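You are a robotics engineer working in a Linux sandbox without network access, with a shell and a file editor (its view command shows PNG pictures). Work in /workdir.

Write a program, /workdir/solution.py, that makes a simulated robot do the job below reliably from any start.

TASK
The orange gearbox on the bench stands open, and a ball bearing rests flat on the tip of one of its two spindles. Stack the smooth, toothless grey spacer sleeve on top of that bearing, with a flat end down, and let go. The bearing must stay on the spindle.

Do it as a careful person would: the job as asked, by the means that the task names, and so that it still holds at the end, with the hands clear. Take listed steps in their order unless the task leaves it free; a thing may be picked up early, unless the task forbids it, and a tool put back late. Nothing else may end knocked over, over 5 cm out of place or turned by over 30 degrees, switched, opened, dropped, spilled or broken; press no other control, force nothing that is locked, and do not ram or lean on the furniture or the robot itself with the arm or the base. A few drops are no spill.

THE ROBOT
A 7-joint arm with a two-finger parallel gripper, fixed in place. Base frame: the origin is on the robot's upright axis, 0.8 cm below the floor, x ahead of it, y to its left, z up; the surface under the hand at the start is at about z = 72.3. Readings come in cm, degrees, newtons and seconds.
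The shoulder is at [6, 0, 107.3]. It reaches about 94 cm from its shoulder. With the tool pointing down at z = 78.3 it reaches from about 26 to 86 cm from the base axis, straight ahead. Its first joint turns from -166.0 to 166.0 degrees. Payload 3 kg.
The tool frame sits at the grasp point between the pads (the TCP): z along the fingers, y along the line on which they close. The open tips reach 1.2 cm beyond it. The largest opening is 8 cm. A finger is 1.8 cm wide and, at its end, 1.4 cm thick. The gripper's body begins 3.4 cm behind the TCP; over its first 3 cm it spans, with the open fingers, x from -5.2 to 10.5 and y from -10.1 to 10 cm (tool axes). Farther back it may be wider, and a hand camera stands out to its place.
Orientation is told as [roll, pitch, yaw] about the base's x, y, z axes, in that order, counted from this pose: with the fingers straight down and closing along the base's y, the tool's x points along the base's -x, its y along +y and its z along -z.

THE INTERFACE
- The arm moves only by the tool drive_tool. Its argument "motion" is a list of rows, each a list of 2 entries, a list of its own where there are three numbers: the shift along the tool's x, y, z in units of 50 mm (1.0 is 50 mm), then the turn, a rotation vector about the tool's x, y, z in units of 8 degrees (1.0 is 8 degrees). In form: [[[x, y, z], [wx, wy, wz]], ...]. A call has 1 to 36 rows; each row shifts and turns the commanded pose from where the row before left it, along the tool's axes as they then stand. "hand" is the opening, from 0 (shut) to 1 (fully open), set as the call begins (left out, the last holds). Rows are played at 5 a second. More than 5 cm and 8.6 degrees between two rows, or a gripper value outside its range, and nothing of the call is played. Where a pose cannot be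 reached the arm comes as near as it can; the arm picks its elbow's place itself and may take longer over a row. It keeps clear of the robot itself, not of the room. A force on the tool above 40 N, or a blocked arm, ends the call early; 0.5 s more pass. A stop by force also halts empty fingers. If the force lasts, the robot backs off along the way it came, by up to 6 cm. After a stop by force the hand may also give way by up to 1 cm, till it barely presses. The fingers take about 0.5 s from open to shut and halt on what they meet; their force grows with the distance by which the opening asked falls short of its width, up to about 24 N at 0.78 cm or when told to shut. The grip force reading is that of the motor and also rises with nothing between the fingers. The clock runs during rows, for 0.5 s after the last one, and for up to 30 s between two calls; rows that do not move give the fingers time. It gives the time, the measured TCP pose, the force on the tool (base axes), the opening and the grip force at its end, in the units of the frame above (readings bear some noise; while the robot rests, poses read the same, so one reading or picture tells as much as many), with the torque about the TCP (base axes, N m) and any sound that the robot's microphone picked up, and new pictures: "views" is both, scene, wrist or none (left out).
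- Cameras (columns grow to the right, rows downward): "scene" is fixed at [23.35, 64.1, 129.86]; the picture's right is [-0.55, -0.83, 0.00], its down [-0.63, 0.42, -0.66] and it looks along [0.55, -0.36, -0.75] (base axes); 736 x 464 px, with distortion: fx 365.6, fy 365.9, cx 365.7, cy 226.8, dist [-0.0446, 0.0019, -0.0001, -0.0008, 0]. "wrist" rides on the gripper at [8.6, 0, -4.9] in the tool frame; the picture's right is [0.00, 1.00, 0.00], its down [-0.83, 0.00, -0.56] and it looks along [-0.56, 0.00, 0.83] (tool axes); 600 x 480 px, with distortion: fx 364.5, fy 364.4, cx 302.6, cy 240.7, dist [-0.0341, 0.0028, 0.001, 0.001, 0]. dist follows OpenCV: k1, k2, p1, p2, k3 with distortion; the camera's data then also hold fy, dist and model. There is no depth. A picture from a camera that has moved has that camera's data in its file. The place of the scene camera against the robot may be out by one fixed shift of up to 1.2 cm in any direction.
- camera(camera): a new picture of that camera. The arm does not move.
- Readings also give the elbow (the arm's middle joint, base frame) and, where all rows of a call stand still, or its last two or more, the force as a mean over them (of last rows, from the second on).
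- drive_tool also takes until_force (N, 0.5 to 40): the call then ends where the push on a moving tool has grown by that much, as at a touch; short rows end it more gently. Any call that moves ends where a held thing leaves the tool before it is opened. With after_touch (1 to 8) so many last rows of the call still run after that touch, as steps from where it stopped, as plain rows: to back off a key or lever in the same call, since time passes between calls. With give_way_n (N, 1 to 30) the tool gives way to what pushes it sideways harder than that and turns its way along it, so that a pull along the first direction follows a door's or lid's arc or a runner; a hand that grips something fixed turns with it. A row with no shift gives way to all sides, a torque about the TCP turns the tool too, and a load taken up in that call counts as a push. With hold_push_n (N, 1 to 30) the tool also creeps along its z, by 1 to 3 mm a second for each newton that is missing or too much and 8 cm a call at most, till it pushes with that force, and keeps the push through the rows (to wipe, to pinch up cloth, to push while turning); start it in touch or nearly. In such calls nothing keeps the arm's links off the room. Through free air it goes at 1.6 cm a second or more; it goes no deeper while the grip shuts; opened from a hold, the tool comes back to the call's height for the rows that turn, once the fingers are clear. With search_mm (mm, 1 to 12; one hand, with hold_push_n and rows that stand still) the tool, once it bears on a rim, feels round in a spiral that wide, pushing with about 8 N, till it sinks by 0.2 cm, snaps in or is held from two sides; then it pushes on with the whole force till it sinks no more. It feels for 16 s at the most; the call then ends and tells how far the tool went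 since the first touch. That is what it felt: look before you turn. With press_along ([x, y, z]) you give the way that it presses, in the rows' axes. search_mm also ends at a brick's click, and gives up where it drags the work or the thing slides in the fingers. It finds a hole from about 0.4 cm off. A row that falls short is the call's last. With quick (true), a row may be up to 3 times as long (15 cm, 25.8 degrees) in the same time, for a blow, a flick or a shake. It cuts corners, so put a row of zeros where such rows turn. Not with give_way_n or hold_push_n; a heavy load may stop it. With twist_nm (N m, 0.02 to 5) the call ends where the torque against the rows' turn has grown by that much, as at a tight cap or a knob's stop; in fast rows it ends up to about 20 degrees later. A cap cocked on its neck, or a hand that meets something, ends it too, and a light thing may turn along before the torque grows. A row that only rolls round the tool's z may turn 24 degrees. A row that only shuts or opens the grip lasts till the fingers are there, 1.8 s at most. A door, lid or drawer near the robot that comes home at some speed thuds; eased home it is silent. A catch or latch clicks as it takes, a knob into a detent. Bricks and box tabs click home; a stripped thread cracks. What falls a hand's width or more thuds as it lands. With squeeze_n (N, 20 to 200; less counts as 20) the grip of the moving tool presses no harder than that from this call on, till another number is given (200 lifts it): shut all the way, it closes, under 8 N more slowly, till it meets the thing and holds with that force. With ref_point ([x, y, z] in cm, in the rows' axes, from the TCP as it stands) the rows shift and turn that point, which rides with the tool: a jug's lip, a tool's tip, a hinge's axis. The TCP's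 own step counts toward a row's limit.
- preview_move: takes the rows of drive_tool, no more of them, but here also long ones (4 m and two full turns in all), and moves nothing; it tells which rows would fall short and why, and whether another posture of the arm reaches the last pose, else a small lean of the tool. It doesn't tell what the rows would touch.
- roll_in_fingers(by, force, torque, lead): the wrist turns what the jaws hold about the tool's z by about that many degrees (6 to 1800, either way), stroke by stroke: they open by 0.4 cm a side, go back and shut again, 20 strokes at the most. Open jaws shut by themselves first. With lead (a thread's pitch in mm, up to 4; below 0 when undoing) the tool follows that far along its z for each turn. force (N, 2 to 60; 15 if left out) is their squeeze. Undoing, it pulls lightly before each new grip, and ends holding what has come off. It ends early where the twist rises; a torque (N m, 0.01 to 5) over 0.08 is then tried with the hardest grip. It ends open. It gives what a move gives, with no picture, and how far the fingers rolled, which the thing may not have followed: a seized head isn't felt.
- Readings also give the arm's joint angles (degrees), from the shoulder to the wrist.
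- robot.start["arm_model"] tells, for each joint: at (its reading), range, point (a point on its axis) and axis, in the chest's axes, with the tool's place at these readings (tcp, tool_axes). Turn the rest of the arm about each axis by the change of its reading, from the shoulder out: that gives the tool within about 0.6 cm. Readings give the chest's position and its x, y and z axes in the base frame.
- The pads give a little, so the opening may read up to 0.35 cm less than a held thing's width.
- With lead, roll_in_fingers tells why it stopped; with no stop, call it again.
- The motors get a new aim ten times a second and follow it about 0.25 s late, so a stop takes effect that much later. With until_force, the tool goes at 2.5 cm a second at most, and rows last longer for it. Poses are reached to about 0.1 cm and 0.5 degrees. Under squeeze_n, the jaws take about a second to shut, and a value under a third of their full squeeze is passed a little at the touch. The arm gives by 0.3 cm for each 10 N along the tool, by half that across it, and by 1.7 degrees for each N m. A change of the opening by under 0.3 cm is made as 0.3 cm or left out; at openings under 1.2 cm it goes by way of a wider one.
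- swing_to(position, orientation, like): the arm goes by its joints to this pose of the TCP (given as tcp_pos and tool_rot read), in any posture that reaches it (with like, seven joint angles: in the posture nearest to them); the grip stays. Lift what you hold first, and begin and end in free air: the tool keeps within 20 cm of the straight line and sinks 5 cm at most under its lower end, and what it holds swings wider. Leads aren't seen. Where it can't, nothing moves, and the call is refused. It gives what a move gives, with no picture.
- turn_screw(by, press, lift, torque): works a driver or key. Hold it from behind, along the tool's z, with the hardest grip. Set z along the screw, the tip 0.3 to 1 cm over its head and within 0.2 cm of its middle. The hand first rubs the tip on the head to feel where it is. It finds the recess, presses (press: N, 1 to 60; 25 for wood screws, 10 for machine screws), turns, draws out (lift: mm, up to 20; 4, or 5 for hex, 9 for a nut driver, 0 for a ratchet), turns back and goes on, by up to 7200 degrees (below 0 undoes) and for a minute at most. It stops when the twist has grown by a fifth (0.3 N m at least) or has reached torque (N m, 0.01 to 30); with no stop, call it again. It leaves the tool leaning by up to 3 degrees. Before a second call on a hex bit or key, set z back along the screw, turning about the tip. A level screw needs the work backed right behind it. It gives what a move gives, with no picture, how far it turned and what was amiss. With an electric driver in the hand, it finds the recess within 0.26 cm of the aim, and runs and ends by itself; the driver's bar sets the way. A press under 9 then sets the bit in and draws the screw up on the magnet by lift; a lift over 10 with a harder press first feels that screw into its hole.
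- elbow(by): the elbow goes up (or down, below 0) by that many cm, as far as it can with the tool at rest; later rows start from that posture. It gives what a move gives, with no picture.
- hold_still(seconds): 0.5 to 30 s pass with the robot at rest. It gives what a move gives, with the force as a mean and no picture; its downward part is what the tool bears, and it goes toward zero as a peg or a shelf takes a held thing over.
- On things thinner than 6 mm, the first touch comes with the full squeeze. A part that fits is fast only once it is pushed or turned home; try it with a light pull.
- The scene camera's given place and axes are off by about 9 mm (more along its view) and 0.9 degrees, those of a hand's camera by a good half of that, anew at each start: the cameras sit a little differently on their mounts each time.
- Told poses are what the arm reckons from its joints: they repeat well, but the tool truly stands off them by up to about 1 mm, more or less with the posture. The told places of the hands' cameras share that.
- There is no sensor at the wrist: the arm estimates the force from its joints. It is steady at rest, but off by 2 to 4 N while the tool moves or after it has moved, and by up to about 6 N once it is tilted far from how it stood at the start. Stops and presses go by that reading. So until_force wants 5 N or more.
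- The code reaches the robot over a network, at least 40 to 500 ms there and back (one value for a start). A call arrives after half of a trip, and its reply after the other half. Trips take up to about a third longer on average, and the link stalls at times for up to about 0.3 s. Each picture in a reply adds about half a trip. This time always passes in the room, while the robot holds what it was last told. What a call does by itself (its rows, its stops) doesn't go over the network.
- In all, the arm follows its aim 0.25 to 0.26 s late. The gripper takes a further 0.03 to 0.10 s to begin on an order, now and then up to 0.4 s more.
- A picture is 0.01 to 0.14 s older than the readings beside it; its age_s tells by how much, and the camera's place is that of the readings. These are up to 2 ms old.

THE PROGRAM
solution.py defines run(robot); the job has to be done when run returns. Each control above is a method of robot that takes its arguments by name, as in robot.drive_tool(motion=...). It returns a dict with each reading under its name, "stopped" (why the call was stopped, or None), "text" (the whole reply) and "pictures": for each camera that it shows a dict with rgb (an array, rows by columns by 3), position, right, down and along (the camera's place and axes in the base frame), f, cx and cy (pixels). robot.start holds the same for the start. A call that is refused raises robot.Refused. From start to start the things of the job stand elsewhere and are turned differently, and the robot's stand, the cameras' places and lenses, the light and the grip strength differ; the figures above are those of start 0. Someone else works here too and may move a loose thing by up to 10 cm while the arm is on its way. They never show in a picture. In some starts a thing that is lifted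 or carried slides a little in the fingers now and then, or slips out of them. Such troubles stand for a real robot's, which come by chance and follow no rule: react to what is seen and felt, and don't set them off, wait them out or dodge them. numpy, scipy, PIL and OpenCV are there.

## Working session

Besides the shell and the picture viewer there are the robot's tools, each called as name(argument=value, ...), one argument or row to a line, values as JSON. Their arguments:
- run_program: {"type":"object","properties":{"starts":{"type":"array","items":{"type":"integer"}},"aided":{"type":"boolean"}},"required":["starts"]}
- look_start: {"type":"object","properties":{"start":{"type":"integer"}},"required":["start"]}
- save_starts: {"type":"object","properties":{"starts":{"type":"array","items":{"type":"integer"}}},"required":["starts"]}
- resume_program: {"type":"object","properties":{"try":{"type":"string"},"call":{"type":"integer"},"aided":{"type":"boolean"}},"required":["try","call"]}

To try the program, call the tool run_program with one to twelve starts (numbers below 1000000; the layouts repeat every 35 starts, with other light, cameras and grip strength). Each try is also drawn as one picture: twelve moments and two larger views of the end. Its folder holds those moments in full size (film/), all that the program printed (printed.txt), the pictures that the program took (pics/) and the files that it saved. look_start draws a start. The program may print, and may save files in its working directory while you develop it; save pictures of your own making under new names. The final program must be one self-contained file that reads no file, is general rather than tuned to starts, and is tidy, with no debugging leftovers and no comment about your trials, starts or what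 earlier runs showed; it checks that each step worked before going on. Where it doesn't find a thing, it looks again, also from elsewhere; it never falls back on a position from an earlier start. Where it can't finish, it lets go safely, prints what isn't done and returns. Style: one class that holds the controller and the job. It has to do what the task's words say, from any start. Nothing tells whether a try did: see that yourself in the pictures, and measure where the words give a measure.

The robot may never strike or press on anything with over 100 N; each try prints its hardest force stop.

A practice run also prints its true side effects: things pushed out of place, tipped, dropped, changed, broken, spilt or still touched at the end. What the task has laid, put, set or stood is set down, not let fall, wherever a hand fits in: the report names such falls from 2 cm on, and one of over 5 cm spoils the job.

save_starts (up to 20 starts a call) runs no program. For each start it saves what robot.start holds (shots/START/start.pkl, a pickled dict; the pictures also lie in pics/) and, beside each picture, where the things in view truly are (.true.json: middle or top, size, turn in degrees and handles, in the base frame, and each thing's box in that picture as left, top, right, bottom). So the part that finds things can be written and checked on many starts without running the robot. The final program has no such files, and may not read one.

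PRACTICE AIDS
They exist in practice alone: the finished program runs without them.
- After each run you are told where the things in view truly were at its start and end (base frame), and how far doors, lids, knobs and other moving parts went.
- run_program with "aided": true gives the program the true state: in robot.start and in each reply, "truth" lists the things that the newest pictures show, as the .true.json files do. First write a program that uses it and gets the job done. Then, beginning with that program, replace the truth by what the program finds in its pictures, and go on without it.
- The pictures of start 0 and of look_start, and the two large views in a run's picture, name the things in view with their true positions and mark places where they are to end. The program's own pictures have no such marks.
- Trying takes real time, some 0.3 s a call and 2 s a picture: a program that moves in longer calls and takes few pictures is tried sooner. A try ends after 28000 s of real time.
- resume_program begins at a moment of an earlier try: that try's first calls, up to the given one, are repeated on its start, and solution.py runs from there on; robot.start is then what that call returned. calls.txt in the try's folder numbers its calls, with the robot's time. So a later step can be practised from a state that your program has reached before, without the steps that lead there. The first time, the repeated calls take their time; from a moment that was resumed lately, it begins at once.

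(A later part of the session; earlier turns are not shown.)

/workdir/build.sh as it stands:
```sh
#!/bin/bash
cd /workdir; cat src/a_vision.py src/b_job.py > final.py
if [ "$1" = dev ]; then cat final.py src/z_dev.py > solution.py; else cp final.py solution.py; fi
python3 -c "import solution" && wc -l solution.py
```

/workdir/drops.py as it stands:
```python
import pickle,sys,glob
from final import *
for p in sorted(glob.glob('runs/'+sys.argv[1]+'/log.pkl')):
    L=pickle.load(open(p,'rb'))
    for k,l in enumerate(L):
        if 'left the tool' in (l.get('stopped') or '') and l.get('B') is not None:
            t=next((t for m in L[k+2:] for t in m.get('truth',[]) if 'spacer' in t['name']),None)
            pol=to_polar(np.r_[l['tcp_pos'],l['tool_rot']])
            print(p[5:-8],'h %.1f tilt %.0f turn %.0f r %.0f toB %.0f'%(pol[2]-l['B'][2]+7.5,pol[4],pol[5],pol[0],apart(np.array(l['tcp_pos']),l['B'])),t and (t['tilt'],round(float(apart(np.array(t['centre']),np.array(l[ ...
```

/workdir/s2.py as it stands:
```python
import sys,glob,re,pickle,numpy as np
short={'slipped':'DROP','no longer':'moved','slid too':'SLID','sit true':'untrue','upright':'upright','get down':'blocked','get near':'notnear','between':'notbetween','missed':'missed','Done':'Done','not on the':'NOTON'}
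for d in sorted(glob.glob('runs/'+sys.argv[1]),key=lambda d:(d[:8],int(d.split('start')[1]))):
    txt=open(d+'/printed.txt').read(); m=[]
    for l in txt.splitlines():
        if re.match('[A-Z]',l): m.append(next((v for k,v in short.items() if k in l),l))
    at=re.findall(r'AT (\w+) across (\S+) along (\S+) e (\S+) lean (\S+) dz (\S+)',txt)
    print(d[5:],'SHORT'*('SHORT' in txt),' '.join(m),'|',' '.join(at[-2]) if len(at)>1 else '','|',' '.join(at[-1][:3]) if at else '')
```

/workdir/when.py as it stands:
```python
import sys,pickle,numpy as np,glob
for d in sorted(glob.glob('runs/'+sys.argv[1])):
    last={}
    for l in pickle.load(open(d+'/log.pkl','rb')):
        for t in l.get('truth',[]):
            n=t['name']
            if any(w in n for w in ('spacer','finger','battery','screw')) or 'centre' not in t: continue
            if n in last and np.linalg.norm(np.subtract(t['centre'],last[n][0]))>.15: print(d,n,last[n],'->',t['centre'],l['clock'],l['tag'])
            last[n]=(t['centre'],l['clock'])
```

run_program(
  starts=[71,72,76,78,79,81,83,86,88,91,97,99],
  aided=true,
)

```text
start 71: the program ran to its end; ended at 110 s after 31 calls; force stops 0; side effects: none; picture: runs/026_start71/film.png
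truly, at the start (base frame, cm): twenty-two millimetre bearing spacer middle [31.6, 51.5, 72.9], turned 29.0 degrees; ball bearing middle [77.1, 36.5, 78.6], turned 175.0 degrees; reducer pinion middle [39.6, 37.7, 73.1], turned 175.0 degrees; parts tray middle [39.6, 37.7, 73.0], turned -95.0 degrees; new spur gear middle [35.9, 20.0, 72.8], turned 175.0 degrees
truly, at the end (base frame, cm): twenty-two millimetre bearing spacer middle [77.1, 36.5, 80.4], turned 3.0 degrees; ball bearing middle [77.1, 36.5, 78.6], turned 175.0 degrees; click wrench setting dial middle [85.2, 54.4, 93.4], turned to 0.0 degrees (shut 0.0, open 120.0); click wrench middle [84.4, 56.4, 95.2], turned to -0.0 degrees (shut 0.0, open 32.0); reducer pinion middle [39.6, 37.7, 73.1], turned 175.0 degrees; parts tray middle [39.6, 37.7, 73.0], turned -95.0 degrees; reducer cover middle [96.2, 36.6, 73.5], turned -95.0 degrees; new spur gear middle [35.9, 20.0, 72.8], turned 175.0 degrees; sockets drawer middle [41.8, 38.1, 60.2], slid to 0.0 (shut 0.0, open 33.6); thumb screw middle [99.6, 52.0, 73.0], turned 171.0 degrees; wiping cloth middle [93.2, 13.4, 71.9], its own corners [[87.7, 22.4, 71.9], [84.4, 8.8, 71.8], [98.3, 4.6, 71.9], [101.9, 18.8, 72.1]], 100% lying open
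truly, parts that move: belt pluck button slides from 0 (shut) to 4 (open) mm: -0 at the start, -0 to -0 on the way, -0 at the end; click wrench setting dial turns from 0 (shut) to 120 (open) degrees: 0 at the start, 0 to 0 on the way, 0 at the end; click wrench turns from 0 (shut) to 32 (open) degrees: -0 at the start, -0 to -0 on the way, -0 at the end; sockets drawer slides from 0 (shut) to 336 (open) mm: 0 at the start, 0 to 0 on the way, 0 at the end; fingers drawer slides from 0 (shut) to 336 (open) mm: 0 at the start, 0 to 0 on the way, 0 at the end

start 72: the program ran to its end; ended at 82 s after 23 calls; force stops 0; side effects: none; picture: runs/026_start72/film.png
truly, at the start (base frame, cm): twenty-two millimetre bearing spacer middle [39.8, 23.1, 72.2], turned -100.0 degrees; ball bearing middle [74.0, 52.0, 77.9], turned -175.0 degrees
truly, at the end (base frame, cm): twenty-two millimetre bearing spacer middle [74.0, 52.0, 79.7], turned -5.0 degrees; ball bearing middle [74.0, 52.0, 77.9], turned -175.0 degrees; click wrench setting dial middle [78.9, 71.1, 92.7], turned to 0.0 degrees (shut 0.0, open 120.0); reducer pinion middle [50.6, 47.8, 72.4], turned -175.0 degrees; click wrench middle [77.8, 72.8, 94.5], turned to -0.0 degrees (shut 0.0, open 32.0); parts tray middle [50.6, 47.8, 72.4], turned -85.0 degrees; reducer cover middle [92.8, 55.4, 72.9], turned -85.0 degrees; thumb screw middle [93.5, 71.2, 72.3], turned -179.0 degrees; sockets drawer middle [39.0, 47.4, 59.5], slid to 0.0 (shut 0.0, open 33.6); wiping cloth middle [93.9, 32.1, 71.2], its own corners [[86.9, 40.0, 71.2], [86.1, 25.9, 71.1], [100.5, 24.3, 71.2], [101.5, 38.9, 71.4]], 100% lying open
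truly, parts that move: click wrench setting dial turns from 0 (shut) to 120 (open) degrees: 0 at the start, 0 to 0 on the way, 0 at the end; click wrench turns from 0 (shut) to 32 (open) degrees: -0 at the start, -0 to -0 on the way, -0 at the end; belt pluck button slides from 0 (shut) to 4 (open) mm: -0 at the start, -0 to -0 on the way, -0 at the end; sockets drawer slides from 0 (shut) to 336 (open) mm: 0 at the start, 0 to 0 on the way, 0 at the end; screws drawer slides from 0 (shut) to 336 (open) mm: 0 at the start, 0 to 0 on the way, 0 at the end

start 76: the program ran to its end; ended at 91 s after 24 calls; force stops 0; side effects: none; picture: runs/026_start76/film.png
truly, at the start (base frame, cm): twenty-two millimetre bearing spacer middle [34.1, 18.2, 73.0], turned 113.0 degrees; ball bearing middle [69.8, 32.6, 78.7], turned -178.0 degrees
truly, at the end (base frame, cm): twenty-two millimetre bearing spacer middle [69.8, 32.6, 80.5], turned 7.0 degrees; ball bearing middle [69.8, 32.6, 78.7], turned -178.0 degrees; click wrench setting dial middle [75.6, 51.5, 93.6], turned to 0.0 degrees (shut 0.0, open 120.0); click wrench middle [74.5, 53.2, 95.3], turned to -0.0 degrees (shut 0.0, open 32.0); reducer pinion middle [51.2, 23.9, 73.2], turned -178.0 degrees; parts tray middle [51.2, 23.9, 73.2], turned -88.0 degrees; reducer cover middle [88.7, 35.2, 73.7], turned -88.0 degrees; new spur gear middle [49.9, 5.8, 72.9], turned -178.0 degrees; thumb screw middle [90.2, 50.9, 73.2], turned 178.0 degrees; sockets drawer middle [34.6, 29.6, 60.3], slid to 0.0 (shut 0.0, open 33.6); wiping cloth middle [88.8, 11.8, 72.0], its own corners [[82.2, 20.0, 72.0], [80.7, 6.0, 71.9], [95.0, 3.7, 72.0], [96.7, 18.3, 72.2]], 100% lying open; twenty-four-tooth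 timing pulley middle [51.3, -4.1, 72.9], turned -178.0 degrees; thumb screw middle [90.4, 58.4, 73.2], turned -175.0 degrees
truly, parts that move: belt pluck button slides from 0 (shut) to 4 (open) mm: -0 at the start, -0 to -0 on the way, -0 at the end; click wrench setting dial turns from 0 (shut) to 120 (open) degrees: 0 at the start, 0 to 0 on the way, 0 at the end; click wrench turns from 0 (shut) to 32 (open) degrees: -0 at the start, -0 to -0 on the way, -0 at the end; sockets drawer slides from 0 (shut) to 336 (open) mm: 0 at the start, 0 to 0 on the way, 0 at the end; fingers drawer slides from 0 (shut) to 336 (open) mm: 0 at the start, 0 to 0 on the way, 0 at the end

start 78: the program ran to its end; ended at 92 s after 26 calls; force stops 0; side effects: none; picture: runs/026_start78/film.png
truly, at the start (base frame, cm): twenty-two millimetre bearing spacer middle [49.9, 32.8, 72.2], turned 34.0 degrees; ball bearing middle [23.6, 75.9, 77.9], turned -90.0 degrees; reducer pinion middle [25.8, 51.6, 72.4], turned -90.0 degrees; parts tray middle [25.8, 51.6, 72.3], turned 0.0 degrees; new spur gear middle [43.8, 49.6, 72.1], turned -90.0 degrees; click wrench middle [3.3, 81.4, 94.5], turned to -0.0 degrees (shut 0.0, open 32.0)
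truly, at the end (base frame, cm): twenty-two millimetre bearing spacer middle [23.6, 75.9, 79.7], turned -98.0 degrees; ball bearing middle [23.6, 75.9, 77.9], turned -90.0 degrees; reducer pinion middle [25.8, 51.6, 72.4], turned -90.0 degrees; parts tray middle [25.8, 51.6, 72.3], turned 0.0 degrees; click wrench setting dial middle [5.1, 82.4, 92.7], turned to 0.0 degrees (shut 0.0, open 120.0); click wrench middle [3.3, 81.4, 94.5], turned to -0.0 degrees (shut 0.0, open 32.0); new spur gear middle [43.8, 49.6, 72.1], turned -90.0 degrees; reducer cover middle [21.9, 94.9, 72.8], turned 0.0 degrees; twenty-four-tooth timing pulley middle [53.8, 50.6, 72.1], turned -90.0 degrees; wiping cloth middle [45.2, 94.0, 71.2], its own corners [[36.7, 87.8, 71.2], [50.7, 85.7, 71.1], [53.6, 99.9, 71.2], [39.1, 102.2, 71.4]], 100% lying open; thumb screw middle [6.2, 97.0, 72.3], turned -94.0 degrees; belt pluck button middle [63.8, 74.4, 73.3], slid to -0.0 (shut 0.0, open 0.4)
truly, parts that move: click wrench turns from 0 (shut) to 32 (open) degrees: -0 at the start, -0 to -0 on the way, -0 at the end; click wrench setting dial turns from 0 (shut) to 120 (open) degrees: 0 at the start, 0 to 0 on the way, 0 at the end; belt pluck button slides from 0 (shut) to 4 (open) mm: -0 at the start, -0 to -0 on the way, -0 at the end; sockets drawer slides from 0 (shut) to 336 (open) mm: 0 at the start, 0 to 0 on the way, 0 at the end; screws drawer slides from 0 (shut) to 336 (open) mm: 0 at the start, 0 to 0 on the way, 0 at the end

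start 79: the program ran to its end; ended at 75 s after 23 calls; force stops 0; side effects: none; picture: runs/026_start79/film.png
truly, at the start (base frame, cm): twenty-two millimetre bearing spacer middle [46.6, 36.8, 73.4], turned 38.0 degrees; ball bearing middle [79.7, 43.7, 79.1], turned 177.0 degrees; new spur gear middle [57.2, 18.3, 73.3], turned 177.0 degrees; reducer pinion middle [60.2, 36.2, 73.6], turned 177.0 degrees; parts tray middle [60.2, 36.2, 73.6], turned -93.0 degrees; twenty-four-tooth timing pulley middle [57.7, 8.3, 73.3], turned 177.0 degrees
truly, at the end (base frame, cm): twenty-two millimetre bearing spacer middle [79.6, 43.7, 80.9], turned 119.0 degrees; ball bearing middle [79.7, 43.7, 79.1], turned 177.0 degrees; click wrench setting dial middle [87.2, 61.8, 94.0], turned to 0.0 degrees (shut 0.0, open 120.0); reducer pinion middle [60.2, 36.2, 73.6], turned 177.0 degrees; click wrench middle [86.2, 63.7, 95.7], turned to -0.0 degrees (shut 0.0, open 32.0); parts tray middle [60.2, 36.2, 73.6], turned -93.0 degrees; new spur gear middle [57.2, 18.3, 73.3], turned 177.0 degrees; reducer cover middle [98.7, 44.4, 74.1], turned -93.0 degrees; thumb screw middle [101.6, 59.9, 73.6], turned 173.0 degrees; sockets drawer middle [44.3, 44.0, 60.7], slid to 0.0 (shut 0.0, open 33.6); wiping cloth middle [96.6, 21.2, 72.4], its own corners [[90.8, 30.0, 72.4], [88.0, 16.2, 72.3], [102.0, 12.5, 72.4], [105.0, 26.8, 72.6]], 100% lying open; twenty-four-tooth timing pulley middle [57.7, 8.3, 73.3], turned 177.0 degrees
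truly, parts that move: click wrench setting dial turns from 0 (shut) to 120 (open) degrees: 0 at the start, 0 to 0 on the way, 0 at the end; click wrench turns from 0 (shut) to 32 (open) degrees: -0 at the start, -0 to -0 on the way, -0 at the end; belt pluck button slides from 0 (shut) to 4 (open) mm: -0 at the start, -0 to -0 on the way, -0 at the end; sockets drawer slides from 0 (shut) to 336 (open) mm: 0 at the start, 0 to 0 on the way, 0 at the end; tension carriage slides from -4 (shut) to 4 (open) mm: 0 at the start, 0 to 0 on the way, 0 at the end; fingers drawer slides from 0 (shut) to 336 (open) mm: 0 at the start, 0 to 0 on the way, 0 at the end

start 81: the program ran to its end; ended at 521 s after 174 calls; force stops 0; side effects: none; picture: runs/026_start81/film.png
truly, at the start (base frame, cm): twenty-two millimetre bearing spacer middle [40.6, 30.0, 73.3], turned -113.0 degrees; ball bearing middle [74.5, 39.7, 79.0], turned 178.0 degrees; shaft coupling middle [53.9, 17.2, 74.2], turned 178.0 degrees; gripper finger middle [51.4, -11.8, 73.9], turned -90.0 degrees; gripper finger middle [56.7, -11.9, 73.9], turned -92.0 degrees; twenty-four-tooth timing pulley middle [54.1, 26.2, 73.2], turned 178.0 degrees; belt pluck button middle [71.8, -0.4, 74.4], slid to -0.0 (shut 0.0, open 0.4)
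truly, at the end (base frame, cm): twenty-two millimetre bearing spacer middle [74.5, 39.7, 80.8], turned -140.0 degrees; ball bearing middle [74.5, 39.7, 79.0], turned 178.0 degrees; new spur gear middle [53.4, 36.3, 73.2], turned 178.0 degrees; click wrench setting dial middle [81.6, 58.1, 93.8], turned to 0.0 degrees (shut 0.0, open 120.0); click wrench middle [80.6, 60.0, 95.6], turned to -0.0 degrees (shut 0.0, open 32.0); reducer pinion middle [55.9, 54.2, 73.5], turned 178.0 degrees; parts tray middle [55.9, 54.2, 73.4], turned -92.0 degrees; twenty-four-tooth timing pulley middle [53.6, 26.1, 73.2], turned -180.0 degrees; shaft coupling middle [53.9, 17.2, 74.2], turned 178.0 degrees; reducer cover middle [93.6, 41.0, 73.9], turned -92.0 degrees; thumb screw middle [96.1, 56.6, 73.4], turned 174.0 degrees; wiping cloth middle [92.0, 17.7, 72.3], its own corners [[86.0, 26.3, 72.3], [83.5, 12.5, 72.2], [97.6, 9.2, 72.3], [100.3, 23.6, 72.5]], 100% lying open
truly, parts that move: belt pluck button slides from 0 (shut) to 4 (open) mm: -0 at the start, -0 to -0 on the way, -0 at the end; click wrench setting dial turns from 0 (shut) to 120 (open) degrees: 0 at the start, 0 to 0 on the way, 0 at the end; click wrench turns from 0 (shut) to 32 (open) degrees: -0 at the start, -0 to -0 on the way, -0 at the end; tension carriage slides from -4 (shut) to 4 (open) mm: 0 at the start, 0 to 0 on the way, 0 at the end; belt tension screw wheel turns from -1260 (shut) to 1260 (open) degrees: 0 at the start, 0 to 0 on the way, 0 at the end

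start 83: the program ran to its end; ended at 349 s after 114 calls; force stops 0; side effects: none; picture: runs/026_start83/film.png
truly, at the start (base frame, cm): twenty-two millimetre bearing spacer middle [36.4, 12.5, 71.7], turned -110.0 degrees; ball bearing middle [78.7, 31.0, 77.4], turned 179.0 degrees; reducer pinion middle [59.6, 23.7, 71.9], turned 179.0 degrees; parts tray middle [59.6, 23.7, 71.8], turned -91.0 degrees; new spur gear middle [57.4, 5.7, 71.6], turned 179.0 degrees; click wrench middle [84.4, 51.3, 93.9], turned to -0.0 degrees (shut 0.0, open 32.0); click wrench setting dial middle [85.4, 49.5, 92.2], turned to 0.0 degrees (shut 0.0, open 120.0)
truly, at the end (base frame, cm): twenty-two millimetre bearing spacer middle [78.6, 31.0, 79.2], turned -24.0 degrees; ball bearing middle [78.7, 31.0, 77.4], turned 179.0 degrees; click wrench setting dial middle [85.4, 49.5, 92.2], turned to 0.0 degrees (shut 0.0, open 120.0); click wrench middle [84.4, 51.3, 93.9], turned to -0.0 degrees (shut 0.0, open 32.0); reducer pinion middle [59.6, 23.6, 71.9], turned 179.0 degrees; parts tray middle [59.5, 23.4, 71.8], turned -91.0 degrees; new spur gear middle [57.4, 5.7, 71.6], turned 179.0 degrees; reducer cover middle [97.7, 32.6, 72.3], turned -91.0 degrees; thumb screw middle [99.9, 48.2, 71.8], turned 176.0 degrees; wiping cloth middle [96.6, 9.2, 70.7], its own corners [[90.4, 17.8, 70.7], [88.2, 3.9, 70.6], [102.4, 0.8, 70.7], [104.8, 15.3, 70.8]], 100% lying open; thumb screw middle [100.5, 55.7, 71.8], turned -178.0 degrees; twenty-four-tooth timing pulley middle [58.3, -4.3, 71.6], turned 179.0 degrees
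truly, parts that move: click wrench turns from 0 (shut) to 32 (open) degrees: -0 at the start, -0 to -0 on the way, -0 at the end; click wrench setting dial turns from 0 (shut) to 120 (open) degrees: 0 at the start, 0 to 0 on the way, 0 at the end

start 86: the program ran to its end; ended at 112 s after 34 calls; force stops 0; side effects: none; picture: runs/026_start86/film.png
truly, at the start (base frame, cm): twenty-two millimetre bearing spacer middle [32.9, 26.7, 72.0], turned -76.0 degrees; ball bearing middle [73.4, 30.5, 77.7], turned -179.0 degrees; twenty-four-tooth timing pulley middle [53.7, 18.4, 71.9], turned -179.0 degrees; new spur gear middle [52.5, 28.4, 71.9], turned -179.0 degrees; shaft coupling middle [53.9, 9.4, 72.9], turned -179.0 degrees; reducer pinion middle [54.1, 46.4, 72.2], turned -179.0 degrees; parts tray middle [54.1, 46.4, 72.1], turned -89.0 degrees; click wrench setting dial middle [79.6, 49.2, 92.5], turned to 0.0 degrees (shut 0.0, open 120.0); click wrench middle [78.5, 51.0, 94.2], turned to -0.0 degrees (shut 0.0, open 32.0); sockets drawer middle [38.1, 28.2, 59.3], slid to 0.0 (shut 0.0, open 33.6)
truly, at the end (base frame, cm): twenty-two millimetre bearing spacer middle [73.5, 30.5, 79.5], turned 16.0 degrees; ball bearing middle [73.4, 30.5, 77.7], turned -179.0 degrees; click wrench setting dial middle [79.6, 49.2, 92.5], turned to 0.0 degrees (shut 0.0, open 120.0); click wrench middle [78.5, 51.0, 94.2], turned to -0.0 degrees (shut 0.0, open 32.0); new spur gear middle [52.5, 28.4, 71.9], turned -179.0 degrees; reducer pinion middle [54.1, 46.4, 72.2], turned -179.0 degrees; parts tray middle [54.1, 46.4, 72.1], turned -89.0 degrees; twenty-four-tooth timing pulley middle [53.7, 18.4, 71.9], turned -179.0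 degrees; shaft coupling middle [53.9, 9.4, 72.9], turned -179.0 degrees; reducer cover middle [92.4, 32.7, 72.6], turned -89.0 degrees; thumb screw middle [94.1, 48.4, 72.1], turned 177.0 degrees; sockets drawer middle [38.1, 28.2, 59.3], slid to 0.0 (shut 0.0, open 33.6); wiping cloth middle [92.0, 9.3, 71.0], its own corners [[85.5, 17.7, 71.0], [83.8, 3.7, 70.9], [98.0, 1.1, 71.0], [100.0, 15.6, 71.1]], 100% lying open
truly, parts that move: click wrench setting dial turns from 0 (shut) to 120 (open) degrees: 0 at the start, 0 to 0 on the way, 0 at the end; click wrench turns from 0 (shut) to 32 (open) degrees: -0 at the start, -0 to -0 on the way, -0 at the end; sockets drawer slides from 0 (shut) to 336 (open) mm: 0 at the start, 0 to 0 on the way, 0 at the end; belt pluck button slides from 0 (shut) to 4 (open) mm: -0 at the start, -0 to -0 on the way, -0 at the end; fingers drawer slides from 0 (shut) to 336 (open) mm: 0 at the start, 0 to 0 on the way, 0 at the end

start 88: the program ran to its end; ended at 118 s after 32 calls; force stops 0; side effects: none; picture: runs/026_start88/film.png
truly, at the start (base frame, cm): twenty-two millimetre bearing spacer middle [35.7, 22.6, 71.8], turned 26.0 degrees; ball bearing middle [76.1, 34.1, 77.5], turned 176.0 degrees; twenty-four-tooth timing pulley middle [55.5, 24.0, 71.7], turned 176.0 degrees; new spur gear middle [55.1, 34.0, 71.7], turned 176.0 degrees; shaft coupling middle [54.9, 15.0, 72.7], turned 176.0 degrees; reducer pinion middle [58.2, 51.9, 72.0], turned 176.0 degrees; parts tray middle [58.2, 51.9, 71.9], turned -94.0 degrees
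truly, at the end (base frame, cm): twenty-two millimetre bearing spacer middle [76.2, 34.1, 79.3], turned 149.0 degrees; ball bearing middle [76.1, 34.1, 77.5], turned 176.0 degrees; new spur gear middle [55.1, 34.0, 71.7], turned 176.0 degrees; twenty-four-tooth timing pulley middle [55.5, 24.0, 71.7], turned 176.0 degrees; reducer pinion middle [58.2, 51.9, 72.0], turned 176.0 degrees; parts tray middle [58.2, 51.9, 71.9], turned -94.0 degrees; shaft coupling middle [54.9, 15.0, 72.7], turned 176.0 degrees; reducer cover middle [95.2, 34.8, 72.4], turned -94.0 degrees; wiping cloth middle [92.9, 11.5, 70.7], its own corners [[87.2, 20.4, 70.7], [84.3, 6.6, 70.7], [98.3, 2.9, 70.7], [101.4, 17.1, 70.9]], 100% lying open
truly, parts that move: click wrench turns from 0 (shut) to 32 (open) degrees: -0 at the start, -0 to -0 on the way, -0 at the end; fingers drawer slides from 0 (shut) to 336 (open) mm: 0 at the start, 0 to 0 on the way, 0 at the end; screws drawer slides from 0 (shut) to 336 (open) mm: 0 at the start, 0 to 0 on the way, 0 at the end

start 91: the program ran to its end; ended at 77 s after 23 calls; force stops 0; side effects: none; picture: runs/026_start91/film.png
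truly, at the start (base frame, cm): twenty-two millimetre bearing spacer middle [36.2, 50.5, 72.6], turned 2.0 degrees; ball bearing middle [70.0, 36.4, 78.3], turned -179.0 degrees; gripper finger middle [49.2, -16.1, 73.2], turned -88.0 degrees; gripper finger middle [54.5, -16.0, 73.2], turned -89.0 degrees; shaft coupling middle [50.4, 14.5, 73.5], turned -179.0 degrees; encoder battery middle [50.8, -29.7, 74.0], turned -82.0 degrees; belt pluck button middle [69.1, -3.8, 73.7], slid to -0.0 (shut 0.0, open 0.4); twenty-four-tooth timing pulley middle [50.2, 23.5, 72.5], turned -179.0 degrees
truly, at the end (base frame, cm): twenty-two millimetre bearing spacer middle [70.1, 36.4, 80.1], turned 94.0 degrees; ball bearing middle [70.0, 36.4, 78.3], turned -179.0 degrees; new spur gear middle [49.1, 33.5, 72.5], turned -179.0 degrees; click wrench middle [75.2, 56.9, 94.9], turned to -0.0 degrees (shut 0.0, open 32.0); reducer pinion middle [50.8, 51.5, 72.8], turned -179.0 degrees; parts tray middle [50.8, 51.5, 72.7], turned -89.0 degrees; twenty-four-tooth timing pulley middle [50.2, 23.5, 72.5], turned -179.0 degrees; shaft coupling middle [50.4, 14.5, 73.5], turned -179.0 degrees; reducer cover middle [89.0, 38.5, 73.2], turned -89.0 degrees; thumb screw middle [90.8, 54.2, 72.7], turned 177.0 degrees; sockets drawer middle [34.7, 34.3, 59.9], slid to 0.0 (shut 0.0, open 33.6); wiping cloth middle [88.5, 15.1, 71.6], its own corners [[82.1, 23.5, 71.6], [80.2, 9.5, 71.5], [94.5, 6.9, 71.6], [96.5, 21.4, 71.8]], 100% lying open
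truly, parts that move: belt pluck button slides from 0 (shut) to 4 (open) mm: -0 at the start, -0 to -0 on the way, -0 at the end; click wrench turns from 0 (shut) to 32 (open) degrees: -0 at the start, -0 to -0 on the way, -0 at the end; sockets drawer slides from 0 (shut) to 336 (open) mm: 0 at the start, 0 to 0 on the way, 0 at the end; fingers drawer slides from 0 (shut) to 336 (open) mm: 0 at the start, 0 to 0 on the way, 0 at the end

start 97: the program ran to its end; ended at 77 s after 23 calls; force stops 0; side effects: none; picture: runs/026_start97/film.png
truly, at the start (base frame, cm): twenty-two millimetre bearing spacer middle [29.0, 35.4, 73.6], turned 151.0 degrees; ball bearing middle [69.7, 34.5, 79.3], turned -178.0 degrees; reducer pinion middle [40.2, 31.4, 73.8], turned -178.0 degrees; parts tray middle [40.2, 31.4, 73.7], turned -88.0 degrees; new spur gear middle [38.8, 13.3, 73.5], turned -178.0 degrees; click wrench middle [74.6, 55.1, 95.8], turned to -0.0 degrees (shut 0.0, open 32.0); sockets drawer middle [34.4, 31.8, 60.9], slid to 0.0 (shut 0.0, open 33.6); twenty-four-tooth timing pulley middle [40.1, 3.4, 73.5], turned -178.0 degrees
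truly, at the end (base frame, cm): twenty-two millimetre bearing spacer middle [69.7, 34.5, 81.1], turned -155.0 degrees; ball bearing middle [69.7, 34.5, 79.3], turned -178.0 degrees; reducer pinion middle [40.2, 31.4, 73.8], turned -178.0 degrees; parts tray middle [40.2, 31.4, 73.7], turned -88.0 degrees; new spur gear middle [38.8, 13.3, 73.5], turned -178.0 degrees; reducer cover middle [88.6, 36.9, 74.2], turned -88.0 degrees; sockets drawer middle [34.4, 31.8, 60.9], slid to 0.0 (shut 0.0, open 33.6); twenty-four-tooth timing pulley middle [40.1, 3.4, 73.5], turned -178.0 degrees; wiping cloth middle [88.5, 13.5, 72.6], its own corners [[82.0, 21.8, 72.6], [80.4, 7.8, 72.5], [94.7, 5.4, 72.6], [96.5, 19.9, 72.7]], 100% lying open
truly, parts that move: click wrench turns from 0 (shut) to 32 (open) degrees: -0 at the start, -0 to -0 on the way, -0 at the end; sockets drawer slides from 0 (shut) to 336 (open) mm: 0 at the start, 0 to 0 on the way, 0 at the end; belt pluck button slides from 0 (shut) to 4 (open) mm: -0 at the start, -0 to -0 on the way, -0 at the end; fingers drawer slides from 0 (shut) to 336 (open) mm: 0 at the start, 0 to 0 on the way, 0 at the end

start 99: the program ran to its end; ended at 141 s after 50 calls; force stops 0; side effects: none; picture: runs/026_start99/film.png
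truly, at the start (base frame, cm): twenty-two millimetre bearing spacer middle [29.5, 52.0, 72.2], turned -21.0 degrees; ball bearing middle [75.3, 41.5, 77.9], turned 175.0 degrees
truly, at the end (base frame, cm): twenty-two millimetre bearing spacer middle [75.3, 41.5, 79.7], turned 102.0 degrees; ball bearing middle [75.3, 41.5, 77.9], turned 175.0 degrees; reducer pinion middle [57.1, 52.3, 72.4], turned 175.0 degrees; parts tray middle [57.1, 52.3, 72.4], turned -95.0 degrees; new spur gear middle [53.7, 34.5, 72.1], turned 175.0 degrees; twenty-four-tooth timing pulley middle [53.8, 24.5, 72.1], turned 175.0 degrees; shaft coupling middle [53.1, 15.5, 73.1], turned 175.0 degrees; reducer cover middle [94.4, 41.8, 72.9], turned -95.0 degrees; wiping cloth middle [91.6, 18.6, 71.2], its own corners [[86.0, 27.5, 71.2], [82.9, 13.8, 71.1], [96.8, 9.8, 71.2], [100.2, 24.0, 71.4]], 100% lying open; sockets drawer middle [39.9, 42.8, 59.5], slid to 0.0 (shut 0.0, open 33.6)
truly, parts that move: belt pluck button slides from 0 (shut) to 4 (open) mm: -0 at the start, -0 to -0 on the way, -0 at the end; click wrench turns from 0 (shut) to 32 (open) degrees: -0 at the start, -0 to -0 on the way, -0 at the end; sockets drawer slides from 0 (shut) to 336 (open) mm: 0 at the start, 0 to 0 on the way, 0 at the end; fingers drawer slides from 0 (shut) to 336 (open) mm: 0 at the start, 0 to 0 on the way, 0 at the end
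```

```bash
cd /workdir && python3 s2.py '026*'; python3 when.py '026*'; python3 drops.py '026*'
```

```text
026_start71  moved Done | True 0.008 -0.02 0.028 0.39 0.05 | True 0.023 -0.10
026_start72  Done | True 0.017 -0.07 0.027 0.21 0.04 | True 0.053 -0.07
026_start76  Done | True 0.006 -0.03 0.045 0.11 0.12 | True 0.059 -0.12
026_start78  Done | True 0.006 -0.03 0.025 0.14 0.14 | True 0.047 -0.10
026_start79  Done | True 0.015 -0.04 0.032 0.11 0.09 | True 0.040 -0.05
026_start81  moved DROP DROP upright DROP upright upright upright upright DROP DROP untrue Done | True 0.011 -0.10 0.011 0.06 0.06 | True 0.034 -0.10
026_start83  DROP DROP moved DROP upright upright upright Done | True 0.009 0.01 0.045 0.07 0.11 | True 0.092 -0.07
026_start86  DROP Done | True 0.022 -0.07 0.048 0.12 -0.01 | True 0.032 -0.03
026_start88  moved Done | True 0.017 -0.08 0.051 0.22 0.02 | True 0.058 -0.08
026_start91  Done | True 0.013 -0.03 0.034 0.23 0.08 | True 0.015 -0.08
026_start97  Done | True 0.020 -0.06 0.028 0.16 0.06 | True 0.036 -0.07
026_start99  moved DROP Done | True 0.001 -0.00 0.068 0.32 0.11 | True 0.097 -0.04
runs/026_start81 twenty-four-tooth timing pulley ([54.1, 26.2, 73.2], 92.0) -> [53.6, 26.1, 73.2] 97.8 look/move
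runs/026_start83 parts tray ([59.6, 23.7, 71.8], 142.8) -> [59.5, 23.4, 71.8] 149.0 look/move
026_start81 h 6.0 tilt 13 turn 88 r 46 toB 33 (0, 2.2)
026_start81 h 10.0 tilt 8 turn 159 r 63 toB 16 (92, 4.4)
026_start81 h 6.8 tilt 16 turn -32 r 59 toB 21 (92, 0.7)
026_start81 h 6.0 tilt 26 turn 59 r 45 toB 34 (0, 4.9)
026_start81 h 6.0 tilt 17 turn 80 r 43 toB 36 (0, 5.9)
026_start83 h 6.0 tilt 30 turn -56 r 40 toB 39 (0, 1.7)
026_start83 h 6.0 tilt 8 turn 100 r 49 toB 32 (0, 2.4)
026_start83 h 11.1 tilt 17 turn 175 r 71 toB 11 (180, 9.5)
026_start86 h 5.9 tilt 19 turn 74 r 42 toB 35 (0, 3.7)
026_start99 h 6.0 tilt 11 turn 94 r 54 toB 34 (0, 6.6)
```

```bash
cd /workdir && ./build.sh && wc -l solution.py && grep -n -i -E "debug|trial|start [0-9]|earlier|truth|open\(|imwrite|pickle" solution.py; sed -n 1,330p solution.py
```

```text
1018 solution.py
1018 solution.py
"""Stack the spacer sleeve on the bearing that balances on a gearbox spindle.

Lengths are in cm and angles in degrees, in the robot's base frame. A tool pose
is [x, y, z, roll, pitch, yaw]. The hand's turn is its yaw counted from the
arm's direction: at 0 the camera is on the robot's side, at 180 on the far side.
"""
from contextlib import suppress
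from types import SimpleNamespace

import cv2
import numpy as np
from scipy import ndimage
from scipy.linalg import block_diag
from scipy.optimize import least_squares
from scipy.sparse import coo_matrix
from scipy.sparse.csgraph import dijkstra
from scipy.spatial.transform import Rotation

UP = np.array([0.0, 0.0, 1.0])

# The robot.
SHOULDER = np.array([6.0, 0.0, 107.3])
NOMINAL_BENCH = 72.0    # only aims the first looks; the height is then measured
GRIP_TILT = 30.0        # gives the reach to the gearbox, with the camera looking down
TIPPING_TILTS = 48, -24  # gripped and set down at these, the spacer comes to lie on its side
GRIP_HEIGHT = 1.95      # TCP over the spacer's foot, which the fingertips then just clear
AJAR = 0.7              # an opening that just clears the spacer
FINGER_POINTS = np.array([(x, side * y, z) for x in (-0.9, 0.0, 0.9) for side in (-1, 1)
                          for y in (3.0, 3.7, 4.4) for z in (1.2, 0.0, -1.2)])
BODY_POINTS = np.array([(x, y, -3.4) for x in np.linspace(-5.2, 10.5, 16) for y in range(-10, 11)])

# The parts. A rim is (radius, depth under the top face, kind, weight of the
# brightness step, weight of the orange-to-grey step).
SPACER_R, SPACER_H, SPACER_BORE = 2.1, 2.2, 0.9
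BEARING_R, BEARING_H, BEARING_BORE = 2.4, 1.4, 0.95
BEARING_HEIGHT, WALL_HEIGHT = 7.5, 6.0      # tops of the bearing and the gearbox, over its foot
SPACER_ON_BENCH = [(2.09, 0.08, "top", 1.0, 1.0), (2.01, 0.0, "top", 1.0, 0.0),
                   (0.87, 0.08, "top", 1.0, 1.0), (0.95, 0.0, "top", 1.0, 0.0),
                   (2.09, 2.12, "foot", 1.0, 1.0), (0.87, 2.12, "bore foot", 1.0, 1.0)]
SPACER_AT_GEARBOX = [(2.09, 0.08, "top", 0.2, 1.0), (0.87, 0.08, "top", 0.2, 1.0),
                     (2.09, 2.12, "foot", 1.0, 1.0), (0.87, 2.12, "bore foot", 1.0, 1.0)]
BEARING = [(2.34, 0.06, "top", 0.2, 1.0), (2.0, 0.0, "top", 1.0, 1.0),
           (1.35, 0.0, "top", 1.0, 1.0), (1.0, 0.06, "top", 0.2, 1.0)]

# The job.
MAP_STEP = 0.25         # cell size of the maps of bare bench
CLEAR_REACH = 62.0      # so far from the shoulder, the hand is short of the tall fixtures
CARRY_HEIGHT = 6.0      # TCP over the bench on the way to the gearbox
HOVER_HEIGHT = 3.7      # TCP over the bearing before the spacer is lowered
TOPPLING_OFFSET = 0.3   # the stack falls if the spacer is set down so far off the spindle
TOPPLING_LEAN = 2.5     # or so far from level
GUARD = 12.0            # newtons at which a move near other things is stopped
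MOST_PICKS = 30
MOST_TURNOVERS = 3


# ------------------------------------------------------------------ geometry

def unit(degrees):
    """Level unit vector(s) for the given direction(s)."""
    a = np.radians(degrees)
    return np.stack([np.cos(a), np.sin(a), np.zeros_like(a)], axis=-1)


def direction(vector):
    return np.degrees(np.arctan2(vector[1], vector[0]))


def normed(v):
    return v / np.maximum(np.linalg.norm(v, axis=-1, keepdims=True), 1e-9)


def at_height(place, z):
    """A point or a pose, moved to the height z."""
    return np.r_[place[:2], z, place[3:]]


def raised(place, by):
    return at_height(place, place[2] + by)


def apart(a, b):
    """Level distance between points or poses."""
    return np.linalg.norm(a[..., :2] - b[..., :2], axis=-1)


def azimuth(place):
    return direction(place[:3] - SHOULDER)


def pose_at(point, turn, tilt=GRIP_TILT):
    return np.r_[point, 0.0, tilt, azimuth(point) + turn]


def face_axes(normal):
    """Two unit vectors that span the face with the given normal."""
    return np.eye(3)[:2] - np.outer(normal[:2], normal + UP) / (1 + normal[2])


def rotation(pose):
    return Rotation.from_euler("xyz", pose[3:], degrees=True)


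def tool_axes(pose):
    return rotation(pose).as_matrix() * [-1.0, 1.0, -1.0]


def to_polar(pose):
    """[distance from the shoulder, azimuth, z, roll, pitch, turn] of a pose."""
    turn = (pose[5] - azimuth(pose) + 135) % 360 - 135
    return np.r_[apart(pose, SHOULDER), azimuth(pose), pose[2:5], turn]


def from_polar(polar):
    return np.r_[(SHOULDER + polar[0] * unit(polar[1]))[:2], polar[2:5], polar[5] + polar[1]]


def drawn_in(pose, reach):
    """The pose, brought within that distance of the shoulder."""
    polar = to_polar(pose)
    return from_polar(np.r_[min(polar[0], reach), polar[1:]])


def rows_through(pose, goals, step):
    """drive_tool rows that lead round the robot from a pose through the goals."""
    rows = []
    for goal in goals:
        start, end = to_polar(pose), to_polar(goal)
        out, swing, up, roll, pitch, turn = end - start
        way = np.linalg.norm([out, np.radians(swing) * max(start[0], end[0]), up])
        count = np.ceil(max(1, way / step, np.linalg.norm([roll, pitch, turn + swing]) / 7))
        for polar in np.linspace(start, end, int(count) + 1)[1:]:
            following, axes = from_polar(polar), tool_axes(pose)
            twist = Rotation.from_matrix(axes.T @ tool_axes(following)).as_rotvec(degrees=True)
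            rows.append([((following - pose)[:3] @ axes / 5).tolist(), (twist / 8).tolist()])
            pose = following
    return rows


def turn_range(place):
    """The least, the easiest and the greatest turn of the tilted hand, low over a place."""
    distance = apart(place, SHOULDER)
    return (np.interp(distance, [54, 63, 73, 80], [-80, 10, 100, 170]),
            np.interp(distance, [34, 46, 60, 68], [10, 70, 70, 180]),
            np.interp(distance, [30, 40, 59, 68], [50, 100, 100, 200]))


def eased(pose):
    """The pose with less outward tilt, so that the wrist cannot flip over while it turns."""
    tilt = np.interp(to_polar(pose)[5], [50, 100], [GRIP_TILT, 8])
    return np.r_[pose[:4], min(pose[4], tilt), pose[5]]


# ------------------------------------------------------------------- cameras

def make_view(picture, on_hand):
    axes = np.array([picture[k] for k in ("right", "down", "along")], float).T
    place = np.array(picture["position"], float)
    return SimpleNamespace(
        rgb=np.asarray(picture["rgb"], np.float32), on_hand=on_hand,
        told_axes=axes, told_place=place, axes=axes, place=place,
        focal=np.array([picture["f"], picture.get("fy", picture["f"])]),
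        middle=np.array([picture["cx"], picture["cy"]]),
        dist=np.array(picture.get("dist", np.zeros(5)), float))


def remount(view, mount):
    """Correct a hand camera's told pose by the shift and turn on its mount."""
    view.place = view.told_place + view.told_axes @ mount[:3]
    view.axes = view.told_axes @ Rotation.from_rotvec(mount[3:]).as_matrix()
    return view


def in_camera(view, points):
    return (points - view.place) @ view.axes


def project(view, points):
    q = in_camera(view, points)
    x, y = (np.clip(q[..., i] / np.maximum(q[..., 2], 1e-3), -1.5, 1.5) for i in (0, 1))
    k1, k2, p1, p2, k3 = view.dist
    r2 = x * x + y * y
    gain = 1 + r2 * (k1 + r2 * (k2 + r2 * k3))
    bent = np.stack([x * gain + 2 * p1 * x * y + p2 * (r2 + 2 * x * x),
                     y * gain + 2 * p2 * x * y + p1 * (r2 + 2 * y * y)], axis=-1)
    return bent * view.focal + view.middle


def in_picture(view, px, margin=2):
    size = np.array(view.rgb.shape[1::-1])
    return np.all((px > margin) & (px < size - 1 - margin), axis=-1)


def behind_fingers(view, points):
    """Where the open fingers may stand in the hand camera's way."""
    q = in_camera(view, points)
    return view.on_hand & (q[..., 1] > 0.25 * q[..., 2]) & (abs(q[..., 0]) > 0.22 * q[..., 2])


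def sample(image, px):
    return cv2.remap(image, px.astype(np.float32), None, cv2.INTER_LINEAR,
                     borderMode=cv2.BORDER_REPLICATE)


def slopes(image, blur):
    """Change per pixel along the columns and along the rows."""
    soft = cv2.GaussianBlur(image, (0, 0), blur)
    return cv2.Scharr(soft, -1, 1, 0) / 32, cv2.Scharr(soft, -1, 0, 1) / 32


def tones(rgb):
    """Brightness and warmth (orange against grey) as two channels."""
    return np.dstack([rgb @ np.float32([0.3, 0.59, 0.11]), rgb[..., 0] - rgb[..., 2]])


def lightness(rgb):
    return np.log(rgb.mean(axis=-1) + 25)


def saturation(rgb):
    return np.ptp(rgb, axis=-1) / (rgb.max(axis=-1) + 10)


def orange(rgb):
    hue = (rgb[..., 1] - rgb[..., 2]) / np.maximum(rgb[..., 0] - rgb[..., 2], 1)
    return np.clip((saturation(rgb) - 0.3) / 0.25, 0, 1) * (hue > 0.2) * (hue < 0.68)


def solve_mount(sightings):
    """The hand camera's mount error and the place of the one point it has sighted.

    A sighting is a view and that point in the view's own axes.
    """
    def misfit(x):
        errors = [x[:6] / [0.3, 0.3, 0.8, 0.008, 0.008, 0.008], [x[9] / 0.005]]
        for view, seen in sightings:
            miss = in_camera(remount(view, x[:6]), x[6:9]) - seen * (1 + x[9])
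            sight, distance = normed(seen), np.linalg.norm(seen)
            errors.append((miss - sight * (miss @ sight)) / (0.015 + 0.0012 * distance))
            errors.append([miss @ sight / (0.02 + 0.0004 * distance ** 2)])
        return np.concatenate(errors)

    view, seen = sightings[-1]
    x = least_squares(misfit, np.r_[np.zeros(6), view.place + view.axes @ seen, 0.0]).x
    return x[:6], x[6:9]


# --------------------------------------------------------------- rim fitting

def rim_points(state, rims, angles):
    """Points on the rims, and their outward directions.

    state: the middle of the top face, then its normal.
    """
    normal = normed(state[3:])
    out = np.dstack([np.cos(angles), np.sin(angles)]) @ face_axes(normal)
    points = np.concatenate([state[:3] + rim[0] * out - rim[1] * normal for rim in rims])
    return points, np.concatenate([out] * len(rims))


def rim_profiles(view, gradients, state, spread, rims, offsets, hidden):
    """Edge strength across each visible arc, and how the arcs move with the state."""
    arcs, each = 20, 7
    angles = np.arange(arcs * each).reshape(arcs, each) * 2 * np.pi / (arcs * each)
    points, out = rim_points(state, rims, angles)
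    px = project(view, points)
    along = normed(project(view, rim_points(state, rims, angles + 0.01)[0]) - px)
    across = along[..., ::-1] * [1, -1]
    kind = np.repeat([rim[2] for rim in rims], arcs)[:, None]
    ray, offset = normed(view.place - points), points - state[:3]
    crossing = offset - ray * (offset @ state[3:] / np.maximum(ray @ state[3:], 1e-3))[..., None]
    seen = in_picture(view, px, 3)
    seen &= (kind != "foot") | ((out * ray).sum(-1) > 0.08)
    seen &= (kind != "bore foot") | (np.linalg.norm(crossing, axis=-1) < SPACER_BORE - 0.15)
    if hidden is not None:
        seen &= ~hidden(points)
    keep = seen.all(axis=1)
    moves = np.stack([((project(view, rim_points(state + 0.01 * way, rims, angles)[0]) - px)
                       * across).sum(-1).mean(-1) / 0.01 for way in spread.T], axis=-1)
    probes = (px[:, :, None] + across[:, :, None] * offsets[:, None]).reshape(-1, len(offsets), 2)
    steps = sum(sample(g, probes).reshape(*px.shape[:2], -1, 2) * across[..., i, None, None]
                for i, g in enumerate(gradients)).mean(axis=1)
    weights = np.repeat([rim[3:] for rim in rims], arcs, axis=0)[:, None]
    return np.linalg.norm(steps * weights, axis=-1)[keep], moves[keep]


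def vote_on_edges(strength, moves, offsets, change, width):
    """The step, found by a narrowing random search, that lays most arcs on edges."""
    rng = np.random.default_rng(0)
    votes = strength / (ndimage.maximum_filter1d(strength, 80, axis=1) + 1.5)
    best = np.zeros((1, 5))
    for size, blur, kept in ((1.0, 20, 150), (0.2, 12, 60), (0.08, 5, 20), (0.03, 2, 1)):
        tried = best[rng.integers(len(best), size=5000)] + rng.normal(0, width * size, (5000, 5))
        tried = np.vstack([best, tried])
        index = np.clip((tried @ moves.T - offsets[0]) * 10 + 0.5, 0, len(offsets) - 1).astype(int)
        score = ndimage.gaussian_filter1d(votes, blur, axis=1)[np.arange(len(votes)), index]
        best = tried[np.argsort(0.2 * ((change + tried) ** 2).sum(1) - score.sum(1))[:kept]]
    return best[0]


def settle_on_edges(strength, moves, offsets, change):
    """The step that lays the arcs on their nearest edges, and the share that agree."""
    crest = strength >= ndimage.maximum_filter1d(strength, 15, axis=1)
    peak = np.argmax(crest * strength * np.exp(-0.5 * (offsets / 1.5) ** 2), axis=1)
    height = strength[np.arange(len(peak)), peak]
    near_peak = abs(offsets - offsets[peak, None]) < 1.5
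    cap = np.maximum(strength - 0.7 * height[:, None], 0) * near_peak
    shift = (cap * offsets).sum(axis=1) / (cap.sum(axis=1) + 1e-9)
    trust = height / (height + 2.0) / 0.4
    step = least_squares(lambda d: np.r_[(moves @ d - shift) * trust, change + d],
                         np.zeros(5), loss="cauchy", f_scale=1.5).x
    return step, np.mean((abs(moves @ step - shift) < 1.5) & (height > 1.0))


def fit_rims(view, rims, top, slack, normal=UP, lean_slack=0.0, hidden=None):
    """Fit a ring-shaped part to the edges in one picture.

    top and normal are where its top face is expected; slack is how far off it
    may be (across the line of sight, along it). The result's support is the
    share of the arcs in view that lie on an edge.
    """
    gradients = slopes(tones(view.rgb), 0.7)
    guess = np.r_[top, normal]
    sight = normed(top - view.place)
    spread = block_diag(slack[0] * np.eye(3) + (slack[1] - slack[0]) * np.outer(sight, sight),
                        lean_slack * face_axes(normal).T)
    reach = 6 + 2 * slack[0] * view.focal[0] / np.linalg.norm(top - view.place)
    offsets = np.arange(-reach, reach, 0.1)
    change, support = np.zeros(5), 0.0
    for width in (1.0, 0.5, 0.0, 0.0):
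```

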